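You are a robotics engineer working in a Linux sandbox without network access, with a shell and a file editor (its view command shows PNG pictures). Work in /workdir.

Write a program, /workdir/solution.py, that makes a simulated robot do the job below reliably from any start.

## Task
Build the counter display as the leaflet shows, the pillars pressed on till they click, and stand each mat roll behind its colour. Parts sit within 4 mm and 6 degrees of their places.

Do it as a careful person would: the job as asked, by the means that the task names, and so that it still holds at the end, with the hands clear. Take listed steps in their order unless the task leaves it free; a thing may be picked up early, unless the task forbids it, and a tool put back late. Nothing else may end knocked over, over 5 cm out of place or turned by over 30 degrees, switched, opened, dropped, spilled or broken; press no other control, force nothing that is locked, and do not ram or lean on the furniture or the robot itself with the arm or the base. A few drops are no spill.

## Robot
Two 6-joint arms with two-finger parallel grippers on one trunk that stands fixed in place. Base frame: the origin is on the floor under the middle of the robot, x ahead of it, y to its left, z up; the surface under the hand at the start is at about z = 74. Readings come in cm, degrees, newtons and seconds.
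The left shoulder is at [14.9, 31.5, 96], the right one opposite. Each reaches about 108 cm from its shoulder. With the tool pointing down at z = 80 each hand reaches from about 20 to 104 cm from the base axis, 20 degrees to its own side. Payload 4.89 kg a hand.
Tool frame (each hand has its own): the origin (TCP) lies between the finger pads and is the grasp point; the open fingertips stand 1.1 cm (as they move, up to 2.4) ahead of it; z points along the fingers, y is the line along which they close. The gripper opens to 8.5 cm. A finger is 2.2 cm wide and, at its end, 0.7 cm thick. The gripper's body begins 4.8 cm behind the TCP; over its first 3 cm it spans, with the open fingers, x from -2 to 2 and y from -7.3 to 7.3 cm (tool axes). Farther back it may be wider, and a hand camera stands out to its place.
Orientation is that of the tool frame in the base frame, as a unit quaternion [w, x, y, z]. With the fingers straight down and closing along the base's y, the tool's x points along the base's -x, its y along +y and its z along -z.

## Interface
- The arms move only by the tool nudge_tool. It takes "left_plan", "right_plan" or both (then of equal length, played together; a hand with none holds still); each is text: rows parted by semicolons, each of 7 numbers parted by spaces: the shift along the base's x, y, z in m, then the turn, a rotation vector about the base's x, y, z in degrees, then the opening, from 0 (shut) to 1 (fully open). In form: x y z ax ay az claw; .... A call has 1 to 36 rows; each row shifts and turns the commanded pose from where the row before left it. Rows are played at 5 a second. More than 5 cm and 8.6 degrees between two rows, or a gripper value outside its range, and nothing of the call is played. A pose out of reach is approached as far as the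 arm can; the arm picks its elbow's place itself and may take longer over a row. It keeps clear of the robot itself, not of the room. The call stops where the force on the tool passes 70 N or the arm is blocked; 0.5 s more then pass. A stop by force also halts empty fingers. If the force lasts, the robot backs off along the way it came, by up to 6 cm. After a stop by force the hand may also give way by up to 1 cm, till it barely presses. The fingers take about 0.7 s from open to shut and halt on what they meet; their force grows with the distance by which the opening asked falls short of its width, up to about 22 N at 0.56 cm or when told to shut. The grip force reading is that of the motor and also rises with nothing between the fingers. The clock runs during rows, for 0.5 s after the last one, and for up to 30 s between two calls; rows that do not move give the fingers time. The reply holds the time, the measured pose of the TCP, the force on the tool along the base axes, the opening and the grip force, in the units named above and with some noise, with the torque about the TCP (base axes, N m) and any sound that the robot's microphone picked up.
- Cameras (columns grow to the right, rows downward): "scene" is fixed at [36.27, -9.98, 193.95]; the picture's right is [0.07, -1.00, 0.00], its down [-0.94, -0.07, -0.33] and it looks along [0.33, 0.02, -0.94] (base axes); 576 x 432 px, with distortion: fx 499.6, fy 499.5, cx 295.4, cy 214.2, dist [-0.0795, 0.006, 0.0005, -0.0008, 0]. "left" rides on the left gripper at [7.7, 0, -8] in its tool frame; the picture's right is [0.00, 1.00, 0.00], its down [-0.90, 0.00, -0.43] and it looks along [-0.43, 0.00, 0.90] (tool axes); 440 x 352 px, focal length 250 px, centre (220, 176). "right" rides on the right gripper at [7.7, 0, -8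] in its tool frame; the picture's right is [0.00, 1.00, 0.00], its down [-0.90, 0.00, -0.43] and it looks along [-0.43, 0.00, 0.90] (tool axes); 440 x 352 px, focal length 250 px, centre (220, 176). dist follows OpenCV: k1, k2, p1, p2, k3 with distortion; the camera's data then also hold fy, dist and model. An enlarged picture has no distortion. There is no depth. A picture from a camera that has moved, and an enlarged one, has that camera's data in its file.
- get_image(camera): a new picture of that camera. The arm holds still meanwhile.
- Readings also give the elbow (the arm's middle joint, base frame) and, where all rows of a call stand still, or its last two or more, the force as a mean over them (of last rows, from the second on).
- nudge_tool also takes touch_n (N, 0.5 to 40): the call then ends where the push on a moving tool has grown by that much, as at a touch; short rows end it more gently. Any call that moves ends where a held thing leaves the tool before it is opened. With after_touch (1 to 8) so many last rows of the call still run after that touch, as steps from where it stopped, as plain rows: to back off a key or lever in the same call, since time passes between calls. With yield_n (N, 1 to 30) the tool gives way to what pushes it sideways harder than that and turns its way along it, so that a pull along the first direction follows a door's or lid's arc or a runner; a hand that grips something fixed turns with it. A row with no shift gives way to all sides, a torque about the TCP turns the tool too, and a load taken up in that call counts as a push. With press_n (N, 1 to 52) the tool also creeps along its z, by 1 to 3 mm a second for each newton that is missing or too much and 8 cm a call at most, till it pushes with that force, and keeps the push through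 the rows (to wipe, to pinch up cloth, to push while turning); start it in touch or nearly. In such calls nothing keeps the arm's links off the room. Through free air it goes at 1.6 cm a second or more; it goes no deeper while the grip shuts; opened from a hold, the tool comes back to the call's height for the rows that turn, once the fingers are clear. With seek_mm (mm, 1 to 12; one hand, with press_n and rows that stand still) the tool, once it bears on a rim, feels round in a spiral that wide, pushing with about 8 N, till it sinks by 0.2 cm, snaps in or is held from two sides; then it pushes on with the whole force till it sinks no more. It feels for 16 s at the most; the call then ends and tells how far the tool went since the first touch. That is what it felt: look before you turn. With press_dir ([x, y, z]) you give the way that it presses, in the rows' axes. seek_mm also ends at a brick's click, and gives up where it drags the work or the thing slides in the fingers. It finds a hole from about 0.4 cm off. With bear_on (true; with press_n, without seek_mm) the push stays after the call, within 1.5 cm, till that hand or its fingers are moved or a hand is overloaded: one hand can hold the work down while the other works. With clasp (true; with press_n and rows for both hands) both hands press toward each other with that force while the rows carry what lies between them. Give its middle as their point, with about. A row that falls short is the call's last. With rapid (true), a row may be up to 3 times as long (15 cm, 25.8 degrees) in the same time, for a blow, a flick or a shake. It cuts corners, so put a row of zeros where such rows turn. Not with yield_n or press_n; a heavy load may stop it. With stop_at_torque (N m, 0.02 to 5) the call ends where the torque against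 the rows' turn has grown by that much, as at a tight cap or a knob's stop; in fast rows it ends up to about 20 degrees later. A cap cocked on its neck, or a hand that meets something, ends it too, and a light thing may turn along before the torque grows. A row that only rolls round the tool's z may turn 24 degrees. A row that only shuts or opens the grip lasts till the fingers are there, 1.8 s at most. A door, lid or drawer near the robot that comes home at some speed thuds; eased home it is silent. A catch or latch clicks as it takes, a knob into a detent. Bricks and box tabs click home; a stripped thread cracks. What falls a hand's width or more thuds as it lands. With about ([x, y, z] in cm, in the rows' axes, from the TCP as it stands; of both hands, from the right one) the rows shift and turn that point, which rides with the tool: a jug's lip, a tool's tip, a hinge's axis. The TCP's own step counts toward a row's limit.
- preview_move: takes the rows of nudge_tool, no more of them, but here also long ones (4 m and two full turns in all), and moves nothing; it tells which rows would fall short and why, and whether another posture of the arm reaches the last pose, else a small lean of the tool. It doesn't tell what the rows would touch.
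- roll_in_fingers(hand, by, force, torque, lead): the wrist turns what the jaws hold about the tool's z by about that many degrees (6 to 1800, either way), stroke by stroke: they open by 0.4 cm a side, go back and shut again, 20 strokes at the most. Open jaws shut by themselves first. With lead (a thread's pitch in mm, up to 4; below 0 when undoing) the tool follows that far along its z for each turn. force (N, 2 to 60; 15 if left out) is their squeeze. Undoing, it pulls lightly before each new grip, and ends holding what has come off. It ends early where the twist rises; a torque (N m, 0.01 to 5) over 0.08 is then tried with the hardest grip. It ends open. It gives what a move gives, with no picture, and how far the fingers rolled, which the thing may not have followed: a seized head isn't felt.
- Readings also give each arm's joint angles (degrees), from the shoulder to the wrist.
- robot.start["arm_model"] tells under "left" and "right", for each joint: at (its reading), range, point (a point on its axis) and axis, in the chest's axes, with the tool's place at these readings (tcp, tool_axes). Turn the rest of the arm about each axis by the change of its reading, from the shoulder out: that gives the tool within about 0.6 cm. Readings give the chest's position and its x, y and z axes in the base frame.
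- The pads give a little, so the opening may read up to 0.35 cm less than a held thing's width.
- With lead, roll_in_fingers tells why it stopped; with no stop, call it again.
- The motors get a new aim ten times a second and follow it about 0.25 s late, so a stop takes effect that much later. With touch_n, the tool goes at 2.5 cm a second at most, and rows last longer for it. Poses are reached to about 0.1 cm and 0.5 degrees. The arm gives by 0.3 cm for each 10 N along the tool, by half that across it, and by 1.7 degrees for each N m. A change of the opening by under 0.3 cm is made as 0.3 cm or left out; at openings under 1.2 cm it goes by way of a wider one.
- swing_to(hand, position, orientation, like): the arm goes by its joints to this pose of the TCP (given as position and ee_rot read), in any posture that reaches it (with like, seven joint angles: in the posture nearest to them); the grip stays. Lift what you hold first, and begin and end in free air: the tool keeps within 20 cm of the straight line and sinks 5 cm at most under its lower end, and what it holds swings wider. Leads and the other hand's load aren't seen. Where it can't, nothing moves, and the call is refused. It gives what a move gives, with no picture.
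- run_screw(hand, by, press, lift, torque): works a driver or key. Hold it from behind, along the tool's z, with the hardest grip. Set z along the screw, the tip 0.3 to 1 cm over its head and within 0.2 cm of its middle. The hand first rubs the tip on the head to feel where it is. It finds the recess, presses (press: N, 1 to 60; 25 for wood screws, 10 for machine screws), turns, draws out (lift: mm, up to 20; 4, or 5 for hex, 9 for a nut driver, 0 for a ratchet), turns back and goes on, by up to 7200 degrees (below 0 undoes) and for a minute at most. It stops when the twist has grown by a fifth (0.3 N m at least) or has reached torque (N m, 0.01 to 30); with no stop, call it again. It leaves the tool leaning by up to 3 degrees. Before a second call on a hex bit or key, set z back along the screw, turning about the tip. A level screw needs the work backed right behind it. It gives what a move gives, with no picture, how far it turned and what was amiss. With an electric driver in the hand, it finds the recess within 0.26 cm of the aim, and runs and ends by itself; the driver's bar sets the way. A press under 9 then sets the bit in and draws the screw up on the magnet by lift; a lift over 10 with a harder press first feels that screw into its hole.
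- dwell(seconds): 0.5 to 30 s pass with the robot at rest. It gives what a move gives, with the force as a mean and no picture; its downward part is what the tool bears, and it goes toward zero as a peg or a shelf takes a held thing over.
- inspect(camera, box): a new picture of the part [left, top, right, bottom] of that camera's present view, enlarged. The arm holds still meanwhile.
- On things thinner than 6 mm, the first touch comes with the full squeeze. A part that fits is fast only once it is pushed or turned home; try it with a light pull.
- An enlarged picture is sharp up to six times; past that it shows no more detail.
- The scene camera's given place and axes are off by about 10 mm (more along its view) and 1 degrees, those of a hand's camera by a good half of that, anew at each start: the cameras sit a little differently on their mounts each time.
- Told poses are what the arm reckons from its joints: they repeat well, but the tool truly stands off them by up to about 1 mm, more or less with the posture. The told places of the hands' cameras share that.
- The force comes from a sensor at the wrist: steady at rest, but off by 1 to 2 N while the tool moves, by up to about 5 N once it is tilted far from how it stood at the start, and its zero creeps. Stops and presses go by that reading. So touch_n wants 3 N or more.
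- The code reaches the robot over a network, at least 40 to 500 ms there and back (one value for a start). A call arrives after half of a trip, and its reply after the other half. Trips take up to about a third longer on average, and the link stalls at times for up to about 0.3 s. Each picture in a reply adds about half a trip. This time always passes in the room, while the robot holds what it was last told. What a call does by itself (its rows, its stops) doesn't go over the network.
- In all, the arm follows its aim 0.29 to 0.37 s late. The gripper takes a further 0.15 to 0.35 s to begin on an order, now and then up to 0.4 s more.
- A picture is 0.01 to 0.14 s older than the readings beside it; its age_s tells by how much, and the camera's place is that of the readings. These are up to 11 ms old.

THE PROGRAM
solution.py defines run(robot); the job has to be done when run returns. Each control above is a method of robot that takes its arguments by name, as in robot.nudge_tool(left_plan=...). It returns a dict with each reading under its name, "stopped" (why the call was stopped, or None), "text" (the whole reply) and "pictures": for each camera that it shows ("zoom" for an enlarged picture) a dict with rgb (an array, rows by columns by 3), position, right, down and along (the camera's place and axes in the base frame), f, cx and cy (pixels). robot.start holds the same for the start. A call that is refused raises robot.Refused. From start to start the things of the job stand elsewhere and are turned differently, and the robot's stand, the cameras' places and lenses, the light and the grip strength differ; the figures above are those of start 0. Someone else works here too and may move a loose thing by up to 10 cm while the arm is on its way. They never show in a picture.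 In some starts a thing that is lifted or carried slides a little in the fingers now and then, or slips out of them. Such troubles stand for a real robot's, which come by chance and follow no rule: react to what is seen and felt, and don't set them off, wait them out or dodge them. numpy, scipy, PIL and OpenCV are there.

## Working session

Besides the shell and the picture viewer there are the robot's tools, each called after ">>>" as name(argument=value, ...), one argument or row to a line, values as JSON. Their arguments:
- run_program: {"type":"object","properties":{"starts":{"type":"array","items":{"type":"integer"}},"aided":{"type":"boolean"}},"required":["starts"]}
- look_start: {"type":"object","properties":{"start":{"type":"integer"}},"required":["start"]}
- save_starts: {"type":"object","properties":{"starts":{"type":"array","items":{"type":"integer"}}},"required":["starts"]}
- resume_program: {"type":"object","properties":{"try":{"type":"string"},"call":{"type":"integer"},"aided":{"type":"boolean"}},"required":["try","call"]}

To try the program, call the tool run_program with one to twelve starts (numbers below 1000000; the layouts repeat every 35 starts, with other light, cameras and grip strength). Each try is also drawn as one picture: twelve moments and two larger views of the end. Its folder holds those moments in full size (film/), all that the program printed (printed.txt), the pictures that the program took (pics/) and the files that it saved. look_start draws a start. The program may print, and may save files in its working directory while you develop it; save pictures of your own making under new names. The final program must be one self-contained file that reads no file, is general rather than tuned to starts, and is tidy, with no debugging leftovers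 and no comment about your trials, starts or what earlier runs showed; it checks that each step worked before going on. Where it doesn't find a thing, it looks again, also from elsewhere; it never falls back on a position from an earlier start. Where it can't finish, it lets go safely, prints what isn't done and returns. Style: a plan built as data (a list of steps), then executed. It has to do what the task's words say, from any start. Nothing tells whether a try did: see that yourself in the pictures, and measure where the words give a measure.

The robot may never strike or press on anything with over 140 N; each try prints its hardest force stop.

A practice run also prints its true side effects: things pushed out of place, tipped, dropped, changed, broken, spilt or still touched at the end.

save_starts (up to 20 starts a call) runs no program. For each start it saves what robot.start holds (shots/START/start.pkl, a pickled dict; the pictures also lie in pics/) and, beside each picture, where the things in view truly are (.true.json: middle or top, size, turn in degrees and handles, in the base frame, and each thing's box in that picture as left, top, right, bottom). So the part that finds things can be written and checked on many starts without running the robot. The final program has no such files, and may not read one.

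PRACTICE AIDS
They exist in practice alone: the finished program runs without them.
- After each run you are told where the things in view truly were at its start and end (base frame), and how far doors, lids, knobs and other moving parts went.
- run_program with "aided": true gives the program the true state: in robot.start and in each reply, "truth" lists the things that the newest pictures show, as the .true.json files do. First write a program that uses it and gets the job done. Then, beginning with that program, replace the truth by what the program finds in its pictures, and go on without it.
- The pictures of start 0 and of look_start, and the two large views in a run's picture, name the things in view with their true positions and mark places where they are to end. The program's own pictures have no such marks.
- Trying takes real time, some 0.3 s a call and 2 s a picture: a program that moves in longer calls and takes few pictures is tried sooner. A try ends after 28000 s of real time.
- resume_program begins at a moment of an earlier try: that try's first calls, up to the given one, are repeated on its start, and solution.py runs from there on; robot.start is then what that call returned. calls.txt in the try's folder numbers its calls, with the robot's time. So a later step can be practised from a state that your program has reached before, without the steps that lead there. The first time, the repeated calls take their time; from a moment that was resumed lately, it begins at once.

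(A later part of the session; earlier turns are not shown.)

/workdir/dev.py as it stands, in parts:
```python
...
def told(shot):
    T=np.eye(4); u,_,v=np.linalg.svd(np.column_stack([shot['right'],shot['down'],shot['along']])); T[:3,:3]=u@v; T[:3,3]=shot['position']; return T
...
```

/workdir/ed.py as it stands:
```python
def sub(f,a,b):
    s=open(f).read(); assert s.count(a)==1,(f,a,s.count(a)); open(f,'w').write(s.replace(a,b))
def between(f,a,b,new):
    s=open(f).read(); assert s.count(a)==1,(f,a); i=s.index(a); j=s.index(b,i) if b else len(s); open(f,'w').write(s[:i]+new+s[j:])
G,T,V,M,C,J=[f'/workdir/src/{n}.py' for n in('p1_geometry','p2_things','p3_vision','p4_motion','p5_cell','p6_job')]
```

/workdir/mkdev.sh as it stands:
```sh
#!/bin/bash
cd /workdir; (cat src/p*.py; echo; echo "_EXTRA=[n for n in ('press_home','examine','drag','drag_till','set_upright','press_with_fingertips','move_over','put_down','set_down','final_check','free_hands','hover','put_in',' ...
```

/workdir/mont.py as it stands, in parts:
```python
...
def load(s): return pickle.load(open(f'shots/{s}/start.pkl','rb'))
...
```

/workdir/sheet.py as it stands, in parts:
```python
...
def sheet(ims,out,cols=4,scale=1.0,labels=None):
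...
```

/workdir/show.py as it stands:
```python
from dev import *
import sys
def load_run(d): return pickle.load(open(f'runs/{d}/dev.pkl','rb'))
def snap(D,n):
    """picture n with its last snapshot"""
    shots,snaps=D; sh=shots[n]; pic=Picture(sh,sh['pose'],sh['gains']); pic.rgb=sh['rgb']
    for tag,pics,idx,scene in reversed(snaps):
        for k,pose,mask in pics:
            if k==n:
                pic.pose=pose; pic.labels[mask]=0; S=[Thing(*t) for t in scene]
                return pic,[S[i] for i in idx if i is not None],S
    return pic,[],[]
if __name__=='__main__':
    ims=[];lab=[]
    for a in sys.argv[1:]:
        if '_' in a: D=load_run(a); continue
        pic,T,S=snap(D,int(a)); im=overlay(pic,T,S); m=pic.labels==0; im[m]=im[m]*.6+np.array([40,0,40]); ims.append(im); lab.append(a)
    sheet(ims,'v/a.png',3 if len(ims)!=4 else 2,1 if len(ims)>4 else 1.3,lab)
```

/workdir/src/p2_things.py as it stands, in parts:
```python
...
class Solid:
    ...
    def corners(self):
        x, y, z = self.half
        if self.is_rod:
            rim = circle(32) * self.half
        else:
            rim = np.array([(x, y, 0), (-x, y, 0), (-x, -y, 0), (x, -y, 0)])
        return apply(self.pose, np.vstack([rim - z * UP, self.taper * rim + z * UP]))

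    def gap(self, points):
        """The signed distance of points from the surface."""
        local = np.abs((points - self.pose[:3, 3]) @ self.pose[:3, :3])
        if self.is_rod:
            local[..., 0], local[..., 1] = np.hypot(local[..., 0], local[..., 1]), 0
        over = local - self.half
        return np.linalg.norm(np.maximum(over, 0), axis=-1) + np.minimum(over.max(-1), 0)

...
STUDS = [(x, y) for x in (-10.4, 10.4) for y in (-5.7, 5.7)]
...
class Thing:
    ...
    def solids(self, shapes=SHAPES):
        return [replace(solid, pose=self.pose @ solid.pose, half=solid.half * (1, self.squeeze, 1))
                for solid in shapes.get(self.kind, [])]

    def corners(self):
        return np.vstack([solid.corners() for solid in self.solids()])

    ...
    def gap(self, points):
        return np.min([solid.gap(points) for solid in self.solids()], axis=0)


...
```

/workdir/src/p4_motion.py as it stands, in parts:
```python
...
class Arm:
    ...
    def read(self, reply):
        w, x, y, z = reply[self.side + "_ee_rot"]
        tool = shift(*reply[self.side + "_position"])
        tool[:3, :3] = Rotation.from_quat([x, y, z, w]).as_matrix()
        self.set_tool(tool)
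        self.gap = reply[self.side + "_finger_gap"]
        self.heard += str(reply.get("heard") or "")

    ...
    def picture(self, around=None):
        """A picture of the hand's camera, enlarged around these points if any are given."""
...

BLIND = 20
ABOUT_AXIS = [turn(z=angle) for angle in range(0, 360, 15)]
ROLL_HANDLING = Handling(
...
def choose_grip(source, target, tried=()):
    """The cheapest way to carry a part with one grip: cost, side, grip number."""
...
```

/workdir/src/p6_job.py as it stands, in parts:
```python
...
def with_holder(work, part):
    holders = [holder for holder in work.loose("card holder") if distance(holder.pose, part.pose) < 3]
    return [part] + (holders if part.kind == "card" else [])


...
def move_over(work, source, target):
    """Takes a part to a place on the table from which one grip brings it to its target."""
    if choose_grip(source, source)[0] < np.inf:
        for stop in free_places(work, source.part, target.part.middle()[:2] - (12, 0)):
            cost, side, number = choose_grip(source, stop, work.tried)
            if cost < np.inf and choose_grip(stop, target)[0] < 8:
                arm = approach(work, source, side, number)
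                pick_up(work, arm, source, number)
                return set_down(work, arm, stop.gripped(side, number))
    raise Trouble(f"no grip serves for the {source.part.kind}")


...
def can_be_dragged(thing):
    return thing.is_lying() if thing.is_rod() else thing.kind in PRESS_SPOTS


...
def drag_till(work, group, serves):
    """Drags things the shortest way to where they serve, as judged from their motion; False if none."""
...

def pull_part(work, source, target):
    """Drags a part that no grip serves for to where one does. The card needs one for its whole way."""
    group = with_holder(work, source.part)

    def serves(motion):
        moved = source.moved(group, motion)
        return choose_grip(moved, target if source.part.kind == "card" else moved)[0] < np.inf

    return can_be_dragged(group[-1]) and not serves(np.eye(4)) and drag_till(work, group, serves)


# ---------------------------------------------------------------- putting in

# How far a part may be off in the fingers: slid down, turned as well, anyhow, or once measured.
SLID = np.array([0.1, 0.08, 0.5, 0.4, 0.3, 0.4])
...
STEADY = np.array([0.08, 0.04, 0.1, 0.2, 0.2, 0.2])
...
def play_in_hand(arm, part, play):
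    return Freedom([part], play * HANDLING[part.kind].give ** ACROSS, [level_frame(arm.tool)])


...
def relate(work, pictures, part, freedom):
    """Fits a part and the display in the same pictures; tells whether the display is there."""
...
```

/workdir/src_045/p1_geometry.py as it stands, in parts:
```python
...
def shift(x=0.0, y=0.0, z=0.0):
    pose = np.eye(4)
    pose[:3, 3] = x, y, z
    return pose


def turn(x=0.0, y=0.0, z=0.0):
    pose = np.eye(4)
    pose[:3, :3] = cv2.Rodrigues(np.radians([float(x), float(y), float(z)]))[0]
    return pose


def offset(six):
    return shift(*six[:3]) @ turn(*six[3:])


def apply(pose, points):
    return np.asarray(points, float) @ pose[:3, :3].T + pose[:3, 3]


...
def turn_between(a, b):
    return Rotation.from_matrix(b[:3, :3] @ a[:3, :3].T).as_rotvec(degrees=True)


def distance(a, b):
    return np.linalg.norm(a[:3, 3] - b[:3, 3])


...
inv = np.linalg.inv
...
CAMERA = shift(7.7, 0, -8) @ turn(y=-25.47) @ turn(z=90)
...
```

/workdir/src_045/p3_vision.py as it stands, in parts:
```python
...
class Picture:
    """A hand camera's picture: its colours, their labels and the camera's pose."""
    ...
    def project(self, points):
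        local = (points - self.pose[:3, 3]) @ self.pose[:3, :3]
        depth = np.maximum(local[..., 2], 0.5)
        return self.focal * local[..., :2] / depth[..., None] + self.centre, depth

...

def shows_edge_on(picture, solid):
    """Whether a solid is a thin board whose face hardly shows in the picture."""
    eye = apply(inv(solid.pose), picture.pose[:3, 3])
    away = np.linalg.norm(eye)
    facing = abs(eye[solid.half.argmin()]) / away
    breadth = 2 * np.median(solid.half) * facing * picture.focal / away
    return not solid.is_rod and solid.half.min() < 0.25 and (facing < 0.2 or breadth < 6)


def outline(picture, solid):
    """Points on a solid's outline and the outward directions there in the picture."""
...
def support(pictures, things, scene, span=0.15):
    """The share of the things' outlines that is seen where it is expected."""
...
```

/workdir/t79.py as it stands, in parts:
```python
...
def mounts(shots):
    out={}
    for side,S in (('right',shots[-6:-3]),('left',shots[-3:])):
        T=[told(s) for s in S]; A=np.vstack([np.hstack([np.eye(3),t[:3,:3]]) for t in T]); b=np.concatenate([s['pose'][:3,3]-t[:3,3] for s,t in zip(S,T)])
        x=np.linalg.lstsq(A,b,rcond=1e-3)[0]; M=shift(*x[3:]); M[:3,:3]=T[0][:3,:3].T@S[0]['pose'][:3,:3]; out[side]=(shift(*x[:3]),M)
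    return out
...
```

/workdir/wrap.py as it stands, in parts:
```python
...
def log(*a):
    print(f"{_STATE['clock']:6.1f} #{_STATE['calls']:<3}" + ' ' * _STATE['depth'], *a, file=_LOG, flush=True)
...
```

```bash
cd /workdir && python3 sm.py 050; cat > hold.py <<'E'
import sys,glob,pickle,numpy as np
for d in sorted(glob.glob(f'runs/{sys.argv[1]}_*'),key=lambda x:int(x.split('start')[1])):
    shots,_=pickle.load(open(d+'/dev.pkl','rb')); o=[]
    for name in('card holder','roll holder','leaflet'):
        L=[x for p in shots for x in p['truth'] or [] if x['name']==name]
        if L: o.append(f"{name} {np.linalg.norm(np.subtract(L[0]['centre'],L[-1]['centre'])):.1f}/{(L[-1]['yaw']-L[0]['yaw']+180)%360-180:.0f}")
    print(d.split('_')[1],*o,sep='  ')
E
python3 hold.py 050; grep -A40 "STEP the header" runs/050_start29/log.txt | cut -c1-220; grep -A22 "STEP pillar 4" runs/050_start33/log.txt | cut -c1-220 | head -40
```

```text
start29 P1:L15 P2:L30 P3:R45 P4:R45 do:R-0x0 do:R0L0(moved) fp:L20 bp:L20 fp:L20 bp:L20 fr:L20 br:L20 hc:L55(DRAG DRAG) 786.8s  | pill0.05/0x4 deck0.00/0x1 roll0.21/0x6 card0.10/0x1 
start33 P1:R30(seek) P2:R15 P3:R55 P4:R65(! the pillar is not in its seat) P4:R45 do:R-0(DRAG) br:R20 fr:R20 bp:R20 fp:L20 bp:R20 fp:L20 hc:L40 727.6s  | pill0.14/0x4 deck0.00/0x1 roll0.11/0x6 card0.14/0x1 
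start64 P1:L15 P2:L30x0 P2:R45(seek) P3:R45 P4:R120x0 P4:L45 do:R-0x0 do:L30 fp:L20 bp:L20 fp:L20 bp:L20 fr:L20 br:L20 hc:L55(DRAG DRAG) 902.8s  | pill0.16/0x4 deck0.14/0x1 roll0.20/0x6 card0.10/0x1 
start68 P1:R30 P2:R15 P3:R55 P4:R65 do:R-0(DRAG) br:R20 fr:R20 bp:R20 fp:L20 bp:R20 fp:L20 hc:L40 656.6s  | pill0.15/0x4 deck0.10/0x1 roll0.14/0x6 card0.28/2x1 
start29  card holder 4.5/-25  roll holder 0.0/0  leaflet 0.0/0
start33  card holder 0.1/-1  roll holder 0.0/0  leaflet 0.0/0
start64  card holder 4.7/-22  roll holder 0.0/0  leaflet 0.0/0
start68  card holder 0.2/-1  roll holder 0.0/0  leaflet 0.0/0
 597.0 #257 STEP the header card in its slot
 609.3 #260     settle card True pic 63 moved [.07 .04 0] sup 0.66 err [.07 -.01 0] yaw -0.8 tilt 0.0/0
 618.9 #263     . l 4    p [105.98, 34.11, 78.04] F [0.1, -1.8, 0.2] gap 0.0
 624.2 #266    drag -> True
 664.2 #280     LOCATE True base* 0.68 pill* 0.53 pill* 0.34 pill* 0.48 pill* 0.25 deck* 0.93 purp* 0.57 purp* 0.72 pink* 0.74 pink* 0.79 red * 0.65 red * 0.68 leaf 0.90 card 0.84 roll 0.96
 664.2 #280   drag_till -> True
 670.2 #281   PICK card left grip 25 tilt 55 at [104.53 33.79 75.60] cost 9.3
 677.4 #283    settle card True pic 70 moved [.09 .07 0] sup 0.72 err [.02 .05 0] yaw 0.0 tilt 0.0/0
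 681.8 #285    . l 5 None   p [104.42, 33.13, 89.31] F [-0.1, -1.9, -1.1] gap 6.05
 701.7 #293   sight True pic 71 inhand [.12 .01 -.16] [-.03 .16 -.04] sup 0.70 carrier [.04 .04] -0.07 sup 0.92 err [.02 -.07 .05] yaw 0.1 tilt 0.2/0 | err [.10 .10 0] yaw -0.1
 705.9 #296   sight True pic 73 inhand [0 0 .03] [-.03 .01 .01] sup 0.67 carrier [-.03 -.07] 0.06 sup 0.88 err [.04 0 .04] yaw 0.1 tilt 0.2/0 | err [.07 .03 0] yaw 0.0
 712.1 #298   . l 6    p [87.19, 17.04, 96.46] F [0.5, -2.2, -1.6] gap 0.4
 712.1 #300   sight True pic 75 inhand [.03 0 .01] [0 .59 .04] sup 0.75 carrier [-.03 -.07] 0.08 sup 0.94 err [.12 -.06 0] yaw -0.3 tilt 0.1/0 | err [.04 -.03 0] yaw 0.1
 719.5 #305   CHECK pic 77 lean [.15 .21] sup 0.72 carrier 0.91 err [.27 -.03 0] yaw -0.1 tilt 0.0/0
 719.5 #305  set_upright -> 
 734.3 #309  . l 4    p [102.19, 35.85, 78.04] F [0.1, -1.7, -0.5] gap 0.0
 739.4 #312 drag -> True
 780.2 #326  LOCATE True base* 0.64 pill* 0.62 pill* 0.40 pill* 0.55 pill* 0.33 deck* 0.94 purp* 0.45 purp* 0.70 pink* 0.75 pink* 0.77 red * 0.63 red * 0.71 card* 0.81 leaf 0.88 roll 0.96
 780.2 #326 free_hands -> 
 786.8 #327 FINAL card 0.10/0 deck 0.00/0 pill 0.05/0 pill 0.05/0 pill 0.05/0 pill 0.05/0 roll 0.03/0 roll 0.10/0 roll 0.13/0 roll 0.16/0 roll 0.20/0 roll 0.21/0
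 786.8 #327 END real 501s cpu 92s pics 85
 189.2 #82  STEP pillar 4 on its stud
 195.4 #84     settle pillar True pic 23 moved [0 0 0] sup 0.91 err [.03 -.05 0] tilt 90.0/90
 195.4 #84    examine -> 
 200.6 #85    PICK pillar right grip 12 tilt 65 at [72.10 -19.98 75] cost 0.0
 200.6 #86     settle pillar True pic 24 moved [-.14 -.02 0] sup 0.94 err [-.11 -.07 0] tilt 90.0/90
 204.7 #88     . r 5 None   p [76.93, -19.4, 76.83] F [-0.9, 1.1, -0.2] gap 3.84
 215.3 #93    sight True pic 25 inhand [-.18 .01 .18] [0 .09 -.01] sup 0.91 carrier [-.02 -.03] 0.30 sup 0.90 err [.28 .10 -.01] tilt 0.6/1 | err [.19 .05 0] yaw -0.3
 217.5 #95    sight True pic 26 inhand [.03 0 .01] [-.01 .08 .03] sup 0.92 carrier [.44 -.33] 2.28 sup 0.71 err [.25 .02 -.02] tilt 0.1/0 | err [.63 -.29 0] yaw 2.0
 219.5 #97    sight True pic 27 inhand [0 0 .01] [-.01 .02 .03] sup 0.92 carrier [.42 -.41] 2.65 sup 0.69 err [.25 .02 -.03] tilt 0.0/0 | err [1.05 -.70 0] yaw 4.6
 221.6 #99    sight True pic 28 inhand [-.01 0 0] [.04 .08 -.09] sup 0.92 carrier [.21 .02] 0.53 sup 0.90 err [.32 .08 -.02] tilt 0.2/0 | err [1.26 -.67 0] yaw 5.1
 225.2 #101   . r 9    p [73.29, -15.09, 81.11] F [0.7, -0.1, 2.5] gap 1.96
 226.9 #102   . r 20    p [73.31, -15.08, 81.09] F [0.7, 0.6, 2.2] gap 1.96
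 226.9 #102  press_home -> False
 231.7 #106   CHECK pic 29 off [.06 -1.42 -.28] [-1.58 -1.93 3.43] sup 0.22 carrier 0.96 err [0 3.56 4.27] tilt 2.5/90
 231.7 #106   !! check_seat Trouble the pillar is not in its seat
 231.7 #106 free_hands -> 
 270.4 #120   settle pillar False pic 30 moved [0 0 0] sup 0.15 err [0 3.56 4.27] tilt 2.5/90
 270.4 #120  LOCATE True base* 0.92 pill* 0.91 pill* 0.78 pill* 0.90 deck 0.99 leaf 0.90 card 0.85 red  0.67 pink 0.75 purp 0.59 red  0.69 pink 0.70 purp 0.69 roll 0.91 pill 0.93
 270.4 #120 STEP pillar 4 on its stud
 289.9 #123    settle pillar True pic 36 moved [0 0 0] sup 0.92 err [.07 0 0] tilt 90.0/90
 289.9 #123   examine -> 
 298.2 #124   PICK pillar right grip 10 tilt 45 at [74.63 -14.45 75] cost 0.2
 298.2 #125    settle pillar True pic 37 moved [-.02 .14 0] sup 0.84 err [.04 .14 0] tilt 90.0/90
 302.3 #127    . r 5 None   p [74.83, -20.18, 76.72] F [-0.3, 0.3, 0.8] gap 3.8
 312.4 #132   sight True pic 38 inhand [-.18 .01 .12] [.06 -.14 -.06] sup 0.92 carrier [.15 .01] -0.19 sup 0.85 err [.30 0 -.07] tilt 0.2/0 | err [.15 .01 0] yaw -0.4
 316.5 #134   . r 9  heard snap p [71.79, -13.06, 81.75] F [4.3, 0.5, -0.6] gap 1.99
 316.5 #134  press_home -> True
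 321.4 #137 STEP the deck on the pillars
 325.9 #139     settle deck True pic 39 moved [-.03 -.02 0] sup 0.94 err [.02 -.05 0] yaw 0.5 tilt 0.0/0
 328.9 #141     . r 4    p [92.02, -33.41, 76.97] F [0.8, 0.0, 1.2] gap 0.0
 333.1 #144    drag -> True
 371.9 #158     LOCATE True base* 0.91 pill* 0.91 pill* 0.91 pill* 0.90 pill* 0.89 deck 0.99 leaf 0.88 card 0.86 red  0.72 pink 0.76 purp 0.61 red  0.67 pink 0.69 purp 0.71 roll 0.89
 371.9 #158   drag_till -> True
 390.7 #160   PICK deck right grip 21 tilt -0 at [90.66 -36.29 74] cost 0.4
 390.7 #161    settle deck True pic 46 moved [-.05 -.13 0] sup 0.88 err [.01 -.12 0] yaw 0.5 tilt 0.0/0
 394.9 #163    . r 5 None   p [96.3, -36.22, 77.22] F [0.3, 0.1, 0.3] gap 3.59
 409.0 #170   sight True pic 47 inhand [-.04 -.05 .59] [.05 .30 .16] sup 0.96 carrier [-.02 -.03] -0.11 sup 0.94 err [-.02 -.13 -.02] yaw -0.2 tilt 0.5/0 | err [.04 -.05 0] yaw -0.3
 413.6 #172   . r 6    p [83.64, -12.47, 85.76] F [0.3, 0.5, 0.3] gap 1.48
 413.6 #174   sight True pic 49 inhand [.01 .01 -.01] [-.07 .25 -.01] sup 0.96 carrier [0 -.02] 0.10 sup 0.67 err [-.02 -.12 0] yaw -0.6 tilt 0.2/0 | err [.03 -.07 0] yaw -0.2
 420.4 #179   CHECK pic 51 lean [.09 -.04] sup 0.96 carrier 0.61 err [.06 -.07 0] yaw -0.2 tilt 0.0/0
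```

```bash
cd /workdir && python3 - <<'E'
import pickle
for d in ('050_start29','050_start64'):
    shots,_=pickle.load(open(f'runs/{d}/dev.pkl','rb')); last=None
    for n,p in enumerate(shots):
        for x in p['truth']:
            if x['name']=='card holder' and (x['centre'],x['yaw'])!=last: last=(x['centre'],x['yaw']); print(d,n,last)
    print(len(shots),[any(x['name']=='card holder' for x in p['truth']) for p in shots[-6:]])
E
python3 show.py 050_start33 25 26 27 28
```

```text
050_start29 7 ([109.2, 33.9, 75.7], -105.0)
050_start29 70 ([104.6, 33.8, 75.7], -108.0)
050_start29 71 ([104.7, 33.5, 75.7], -130.0)
85 [False, False, False, False, False, False]
050_start64 7 ([109.2, 33.9, 75.7], -105.0)
050_start64 85 ([104.6, 33.9, 75.7], -105.0)
050_start64 86 ([104.5, 33.7, 75.7], -127.0)
100 [False, False, False, False, False, False]
```

View /workdir/v/a.png

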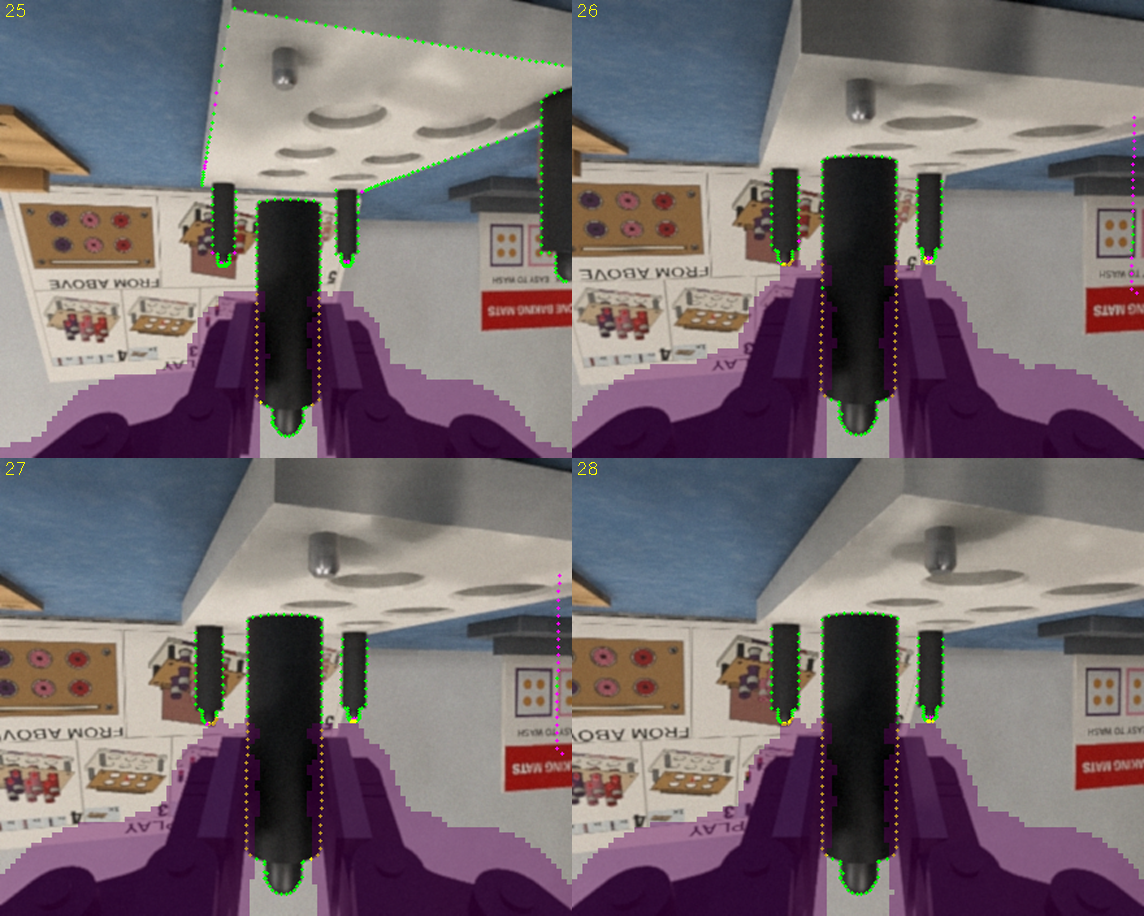

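```bash
cd /workdir && for v in 025 035 039 041 042; do echo == $v; grep -n -A9 "^def outline" src_$v/p3_vision.py | head -12; done; cat t79.py | head -50
```

```text
== 025
142:def outline(picture, solid):
143-    """Points on a solid's outline and the outward directions there in the picture."""
144-    corners, eye = picture.ahead(solid), apply(inv(solid.pose), picture.pose[:3, 3])
145-    edge_on = abs(eye[solid.half.argmin()]) < 0.2 * np.linalg.norm(eye)
146-    if not len(corners) or (edge_on and solid.half.min() < 0.25 and not solid.is_rod):
147-        return np.zeros((0, 3)), np.zeros((0, 2))
148-    pixels = picture.project(corners)[0]
149-    first = cv2.convexHull(np.float32(pixels), returnPoints=False)[:, 0]
150-    second = np.roll(first, -1)
151-    sides = pixels[second] - pixels[first]
== 035
146:def outline(picture, solid):
147-    """Points on a solid's outline and the outward directions there in the picture."""
148-    corners, eye = picture.ahead(solid), apply(inv(solid.pose), picture.pose[:3, 3])
149-    edge_on = abs(eye[solid.half.argmin()]) < 0.2 * np.linalg.norm(eye)
150-    if not len(corners) or (edge_on and solid.half.min() < 0.25 and not solid.is_rod):
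151-        return np.zeros((0, 3)), np.zeros((0, 2))
152-    pixels = picture.project(corners)[0]
153-    first = cv2.convexHull(np.float32(pixels), returnPoints=False)[:, 0]
154-    second = np.roll(first, -1)
155-    sides = pixels[second] - pixels[first]
== 039
151:def outline(picture, solid):
152-    """Points on a solid's outline and the outward directions there in the picture."""
153-    corners, eye = picture.ahead(solid), apply(inv(solid.pose), picture.pose[:3, 3])
154-    edge_on = abs(eye[solid.half.argmin()]) < 0.2 * np.linalg.norm(eye)
155-    if not len(corners) or (edge_on and solid.half.min() < 0.25 and not solid.is_rod):
156-        return np.zeros((0, 3)), np.zeros((0, 2))
157-    pixels = picture.project(corners)[0]
158-    first = cv2.convexHull(np.float32(pixels), returnPoints=False)[:, 0]
159-    second = np.roll(first, -1)
160-    sides = pixels[second] - pixels[first]
== 041
151:def outline(picture, solid):
152-    """Points on a solid's outline and the outward directions there in the picture."""
153-    corners, eye = picture.ahead(solid), apply(inv(solid.pose), picture.pose[:3, 3])
154-    away = np.linalg.norm(eye)
155-    facing = abs(eye[solid.half.argmin()]) / away
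156-    edge_on = facing < 0.2 or 2 * np.median(solid.half) * facing * picture.focal / away < 6
157-    if not len(corners) or (edge_on and solid.half.min() < 0.25 and not solid.is_rod):
158-        return np.zeros((0, 3)), np.zeros((0, 2))
159-    pixels = picture.project(corners)[0]
160-    first = cv2.convexHull(np.float32(pixels), returnPoints=False)[:, 0]
== 042
161:def outline(picture, solid):
162-    """Points on a solid's outline and the outward directions there in the picture."""
163-    corners = picture.ahead(solid)
164-    if not len(corners) or shows_edge_on(picture, solid, 0.35):
165-        return np.zeros((0, 3)), np.zeros((0, 2))
166-    pixels = picture.project(corners)[0]
167-    first = cv2.convexHull(np.float32(pixels), returnPoints=False)[:, 0]
168-    second = np.roll(first, -1)
169-    sides = pixels[second] - pixels[first]
170-    lengths = np.hypot(*sides.T) + 1e-9
import sys,re
from show import *
import dev
from multiprocessing import Pool
from types import SimpleNamespace as NS
def mounts(shots):
    out={}
    for side,S in (('right',shots[-6:-3]),('left',shots[-3:])):
        T=[told(s) for s in S]; A=np.vstack([np.hstack([np.eye(3),t[:3,:3]]) for t in T]); b=np.concatenate([s['pose'][:3,3]-t[:3,3] for s,t in zip(S,T)])
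        x=np.linalg.lstsq(A,b,rcond=1e-3)[0]; M=shift(*x[3:]); M[:3,:3]=T[0][:3,:3].T@S[0]['pose'][:3,:3]; out[side]=(shift(*x[:3]),M)
    return out
def cases(d,tags=('check',)):
    D=load_run(d); shots,snaps=D; L=open(f'runs/{d}/log.txt').read()
    m=re.findall(r'PICK card (\w+)',L)
    if not m or 'DROP' in L: return
    side=m[-1]; M=mounts(shots)
    for tag,pics,idx,scene in snaps:
        if tag not in tags or idx[0] is None or scene[idx[0]][0]!='card' or len(pics)!=2: continue
        P=[]
        for (n,pose,mask),s in zip(pics,(side,'left' if side=='right' else 'right')):
            p=Picture(shots[n],M[s][0]@told(shots[n])@M[s][1],shots[n]['gains']); p.labels[mask]=0; p.rgb=shots[n]['rgb']; p.n=n; P.append(p)
        if max(distance(p.pose,q[1]) for p,q in zip(P,pics))>1: continue
        rng=np.random.default_rng(P[0].n)
        for rep in range(3):
            S=[Thing(*t) for t in scene]; Q=[copy(p) for p in P]; deck=S[idx[1]]
            if rep:
                mv=deck.pose@offset(rng.normal(0,[.1,.1,0,0,0,.2]))@inv(deck.pose); c=deck.pose[:2,3].copy()
                for t in S:
                    if np.linalg.norm(t.pose[:2,3]-c)<13 and t.kind!='unseen' and (tag=='check' or t.kind!='card'): t.pose=mv@t.pose
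                for p in Q: p.pose=p.pose@offset(rng.normal(0,[.05]*3+[.1]*3))
            yield Q,S[idx[0]],S[idx[1]],S,{x['name']:x for p in P for x in shots[p.n]['truth']}
def check(P,card,deck,S):
    display=[t for t in S if np.linalg.norm((t.pose-deck.pose)[:2,3])<13 and t.kind not in('unseen',)]
    display=[t for t in display if t is not card]
    w=NS(marks=lambda:[deck],display=display,things=S,carrier=lambda:deck,all_but=lambda *e:[t for t in S if t not in e])
    seat=inv(deck.pose)@card.pose; dev.pictures_of=lambda *a,**k:P
    globals()['pictures_of']=dev.pictures_of
    return dev.check_seat(w,None,card,seat)
def one(d):
    out=[]
    try:
        for P,card,deck,S,tr in cases(d):
            try: lean=check(P,card,deck,S)
            except dev.Trouble as e: out.append((d,P[0].n,np.nan,0,0,str(e))); continue
            k,c=tr['hole deck'],tr['header card']; B=inv(shift(*k['centre'])@turn(z=k['yaw']))
            y=apply(B,c['centre'])[1]-SLOT
            out.append((d,P[0].n,np.degrees(lean@deck.pose[:3,1]),c['tilt']*np.sign(y),y,''))
    except FileNotFoundError: pass
    return out
if __name__=='__main__':
```

```bash
cd /workdir && cat > t82.py <<'E'
from t79 import *
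def variant(name):
    def f(picture, solid):
        eye = apply(inv(solid.pose), picture.pose[:3, 3]); away = np.linalg.norm(eye); h=abs(eye[solid.half.argmin()])
        facing = h / (away if name=='old' else max(solid.gap(picture.pose[:3,3][None])[0],1e-3))
        breadth = 2 * np.median(solid.half) * h/away * picture.focal / away
        return not solid.is_rod and solid.half.min() < 0.25 and (facing < 0.2 or breadth < 6)
    return f
def one(d):
    out=[]
    try: shots,snaps=load_run(d)
    except FileNotFoundError: return out
    if 'DROP' in open(f'runs/{d}/log.txt').read(): return out
    M=mounts(shots)
    for tag,pics,idx,scene in snaps:
        if tag!='sight' or idx[0] is None or scene[idx[0]][0]!='pillar' or len(pics)!=1: continue
        n,pose,mask=pics[0]; cands=[M[s][0]@told(shots[n])@M[s][1] for s in M]
        cam=min(cands,key=lambda c:distance(c,pose)+np.linalg.norm(turn_between(c,pose)))
        if distance(cam,pose)>.6: continue
        tr=shots[n]['truth']; b=[x for x in tr if x['name']=='display base']
        if not b: continue
        B=shift(*b[0]['centre'][:2],74)@turn(z=b[0]['yaw']); eye=apply(inv(B),cam[:3,3])-(0,0,2); facing=eye[2]/np.linalg.norm(eye)
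        if facing>.24: continue
        held=scene[idx[0]][1]; tp=min((x for x in tr if x['name']=='pillar'),key=lambda x:np.linalg.norm(apply(held,[0,0,3.55])-x['centre']),default=None)
        if tp is None: continue
        stud=min(STUDS,key=lambda s:np.linalg.norm(apply(B,[*s,0])[:2]-held[:2,3])); want=(apply(B,[*stud,0])-tp['centre'])[:2]
        for rep in range(3):
            row=[d,n,facing,len(idx)-2]
            for name in('old','new'):
                dev.shows_edge_on=variant(name); rng=np.random.default_rng(n+rep)
                p=Picture(shots[n],cam.copy(),shots[n]['gains']); p.labels[mask]=0
                S=[Thing(*t) for t in scene]; part=S[idx[0]]; display=[S[i] for i in idx[1:]]
                base=display[0]; mv=B@offset(rng.normal(0,[.12,.12,0,0,0,.3]))@inv(base.pose)
                if abs(turn_between(np.eye(4),mv)[2])>90: break
                for t in display: t.pose=mv@t.pose
                w=NS(marks=lambda:display,display=display,things=S); arm=NS(tool=cam@inv(CAMERA))
                ok=dev.relate(w,[p],part,play_in_hand(arm,part,STEADY))
                e=(apply(base.pose,[*stud,0])-apply(part.pose,[0,0,3.55]))[:2]-want
                row+=[np.linalg.norm(e),ok,support([p],display,S)]
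            else: out.append(row)
    return out
if __name__=='__main__':
    ds=[d[5:] for r in sys.argv[1].split(',') for d in sorted(glob.glob(f'runs/{r}_*'))]
    R=[x for r in Pool(2).map(one,ds,1) for x in r]; A=np.array([r[2:] for r in R],float)
    print(len(A))
    for lo,hi in((0,.15),(.15,.2),(.2,.25)):
        a=A[(A[:,0]>=lo)&(A[:,0]<hi)]
        if len(a): print(lo,hi,len(a),'old',np.percentile(a[:,2],[50,90,100]),a[:,3].mean().round(2),'new',np.percentile(a[:,5],[50,90,100]),a[:,6].mean().round(2),np.percentile(a[:,7],[0,10,50]))
    for r in R:
        if r[7]>.35 or not r[8] or r[4]>.5: print(r[0],r[1],np.round(np.array(r[2:],float),2))
E
time python3 t82.py 038,039,040,041,042,043,044,050
```

```text
24
0 0.15 3 old [0.01 0.01 0.01] 1.0 new [0.01 0.01 0.01] 1.0 [0.92 0.92 0.92]
0.15 0.2 9 old [1.98 2.01 2.01] 1.0 new [0.1  0.12 0.13] 1.0 [0.9  0.91 0.91]
0.2 0.25 12 old [0.05 0.11 0.11] 1.0 new [0.05 0.11 0.11] 1.0 [0.88 0.89 0.91]
050_start33 26 [0.15 3.   0.88 1.   0.71 0.11 1.   0.91]
050_start33 26 [0.15 3.   0.88 1.   0.71 0.13 1.   0.9 ]
050_start33 26 [0.15 3.   0.88 1.   0.71 0.12 1.   0.91]
050_start33 27 [0.15 3.   2.01 1.   0.68 0.09 1.   0.91]
050_start33 27 [0.15 3.   2.01 1.   0.69 0.09 1.   0.91]
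050_start33 27 [0.15 3.   2.01 1.   0.69 0.08 1.   0.91]
050_start33 28 [0.15 3.   1.98 1.   0.9  0.1  1.   0.93]
050_start33 28 [0.15 3.   1.98 1.   0.9  0.1  1.   0.93]
050_start33 28 [0.15 3.   1.99 1.   0.9  0.1  1.   0.93]
real	0m12.506s
user	0m16.271s
sys	0m2.944s
```

```bash
cd /workdir && python3 - <<'E'
from ed import *
between(V,'def shows_edge_on(picture, solid):','def outline(picture','''def shows_edge_on(picture, solid):
    """Whether a solid is an upright board whose face hardly shows in the picture."""
    eye = apply(inv(solid.pose), picture.pose[:3, 3])
    away = np.linalg.norm(eye)
    facing = abs(eye[1]) / away
    breadth = 2 * np.median(solid.half) * facing * picture.focal / away
    return not solid.is_rod and solid.half[1] < 0.25 and (facing < 0.2 or breadth < 6)


''')
s=open('t82.py').read().replace("dev.shows_edge_on=variant(name)","dev.shows_edge_on=variant(name) if name=='old' else shows_edge_on").replace('facing>.24','facing>.3').replace('(.2,.25)','(.2,.3)')
open('t82.py','w').write(s)
E
python3 t82.py 036,037,038,039,040,041,042,043,044,050 | head -6; cat > t83.py <<'E'
from show import *
shots,snaps=load_run('050_start29'); ims=[];lab=[]
for n in (3,5,len(shots)-3,len(shots)-1):
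    p=Picture(shots[n],shots[n]['pose'],shots[n]['gains']); im=shots[n]['rgb'].copy()
    for s in Thing('card holder',shift(109.2,33.9,74)@turn(z=-105)).solids()[:1]:
        cv2.polylines(im,[np.int32(p.project(s.corners()[4:])[0])],True,(255,255,0),1)
    ims.append(im); lab.append(str(n))
sheet(ims,'v/a.png',2,1.3,lab)
E
python3 t83.py
```

```text
72
0 0.15 3 old [0.01 0.01 0.01] 1.0 new [0.01 0.01 0.01] 1.0 [0.92 0.92 0.92]
0.15 0.2 9 old [1.98 2.01 2.01] 1.0 new [0.1  0.12 0.13] 1.0 [0.9  0.91 0.91]
0.2 0.3 60 old [0.08 0.21 0.28] 1.0 new [0.08 0.21 0.28] 1.0 [0.54 0.78 0.92]
050_start33 26 [0.15 3.   0.88 1.   0.71 0.11 1.   0.91]
050_start33 26 [0.15 3.   0.88 1.   0.71 0.13 1.   0.9 ]
```

View /workdir/v/a.png

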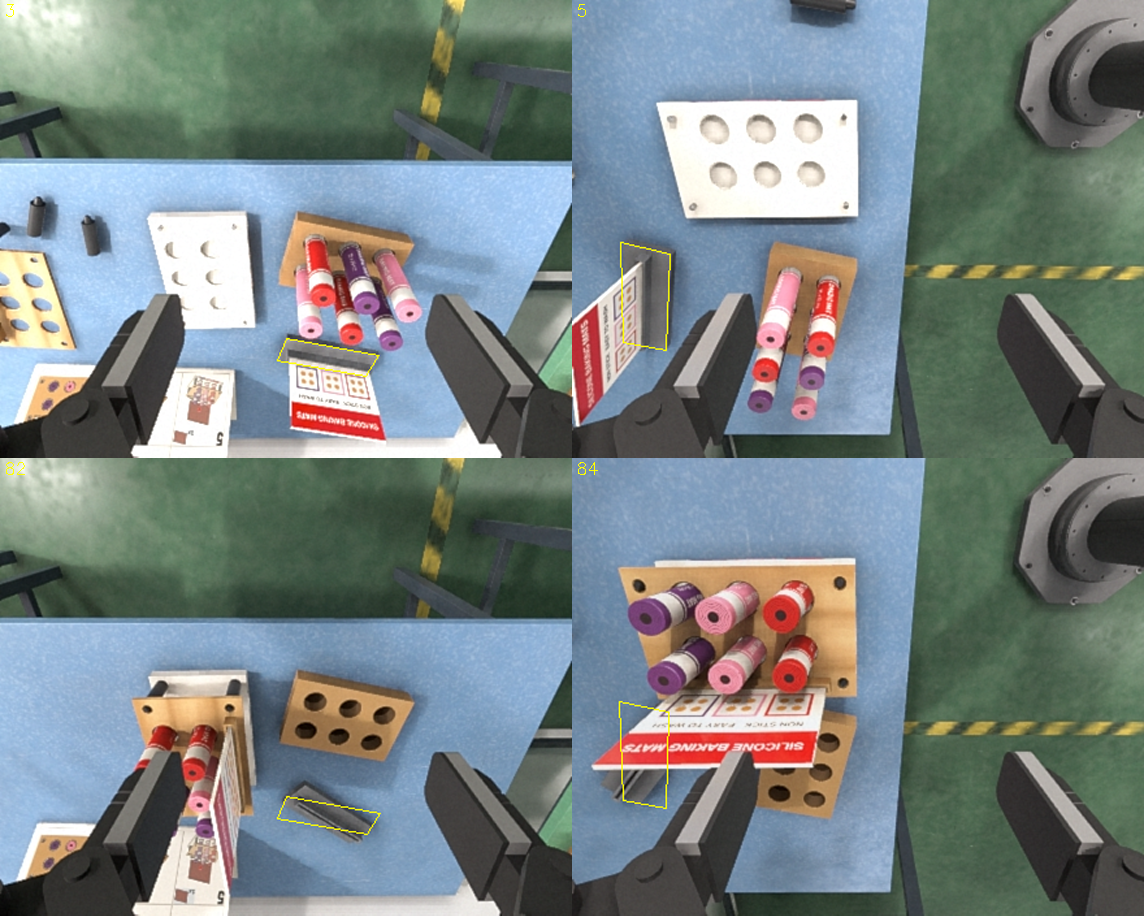

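```bash
cd /workdir && python3 - <<'E'
from ed import *
between(J,'def pull_part(work, source, target):','# ---------------------------------------------------------------- putting in','''def pull_part(work, source, target):
    """Drags a part that no grip serves for to where one does. The card needs one for its whole way."""
    group = with_holder(work, source.part)

    def cost(motion):
        moved = source.moved(group, motion)
        return choose_grip(moved, target if source.part.kind == "card" else moved)[0]

    if cost(np.eye(4)) < np.inf or not can_be_dragged(group[-1]):
        return False
    return any(drag_till(work, group, lambda motion: cost(motion) < limit) for limit in (EASY, np.inf))


''')
sub(J,'choose_grip(stop, target)[0] < 8:','choose_grip(stop, target)[0] < EASY:')
sub(M,'BLIND = 20\n','EASY, BLIND = 8, 20  # costs of grips\n')
E
python3 mc.py 4,8,9,14,16,20,39,75,82,175,5,156
```

```text
4 ok | base 88 -11 90 deck 94 -47 94 card 112 26 -79 | ['drag:card[-9.  0.]', 'drag:card holder[ 9. -0.]'] | holder 0.0 6  19s
8 ok | base 88 -0 -12 deck 98 -44 85 card 111 23 -108 | ['drag:card[-8.  4.]', 'drag:card holder[ 8. -4.]'] | holder 0.0 22  23s
9 ok | base 89 -2 60 deck 92 -45 -154 card 109 24 -123 | ['drag:card[-11.   0.]', 'drag:card holder[11. -0.]'] | holder 0.0 0  21s
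14 ok | base 88 10 -42 deck 99 -27 106 card 112 47 -102 | ['over:deck', 'drag:card[-7.  0.]', 'drag:card holder[6. 0.]'] | holder 0.0 17  20s
16 ok | base 87 13 -171 deck 97 -25 -52 card 107 52 -94 | ['over:deck', 'drag:card[-6. -3.]', 'drag:card holder[6. 3.]'] | holder 0.0 12  16s
20 ok | base 87 1 169 deck 95 -37 -118 card 105 26 -102 | ['drag:card[-6.  3.]', 'drag:card holder[ 6. -3.]'] | holder 0.0 12  16s
75 ok | base 86 -9 3 deck 95 -45 -166 card 103 14 -104 | ['drag:card[-3. -4.]', 'drag:card holder[2. 4.]'] | holder 0.0 6  17s
39 ok | base 90 1 -114 deck 98 -42 -155 card 112 31 -116 | ['drag:card[-15.  -7.]', 'drag:card holder[14.  8.]'] | holder 0.0 17  42s
82 ok | base 100 1 77 deck 97 -31 -109 card 104 26 -97 | ['drag:base[-9.  0.]', 'over:pill', 'over:deck', 'drag:card[-2. -2.]', 'drag:card holder[2. 2.]'] | holder 0.0 22  25s
175 ok | base 83 7 155 deck 96 -22 -17 card 111 34 -109 | ['unreach', 'drag:card[-11.   0.]', 'drag:card holder[11.  0.]'] | holder 0.0 6  18s
5 ok | base 89 6 -64 deck 105 -26 -80 card 96 38 -91 | ['drag:deck[-17.   0.]', 'over:deck'] | holder 0.0 6  19s
156 ok | base 89 15 173 deck 103 -20 99 card 106 51 -101 | ['over:pill', 'drag:deck[-3.  0.]', 'over:deck'] | holder 1.6 22  17s
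```

```bash
cd /workdir && ./mkdev.sh; awk 'length>110' src/p*.py
```

```text
(no output)
```

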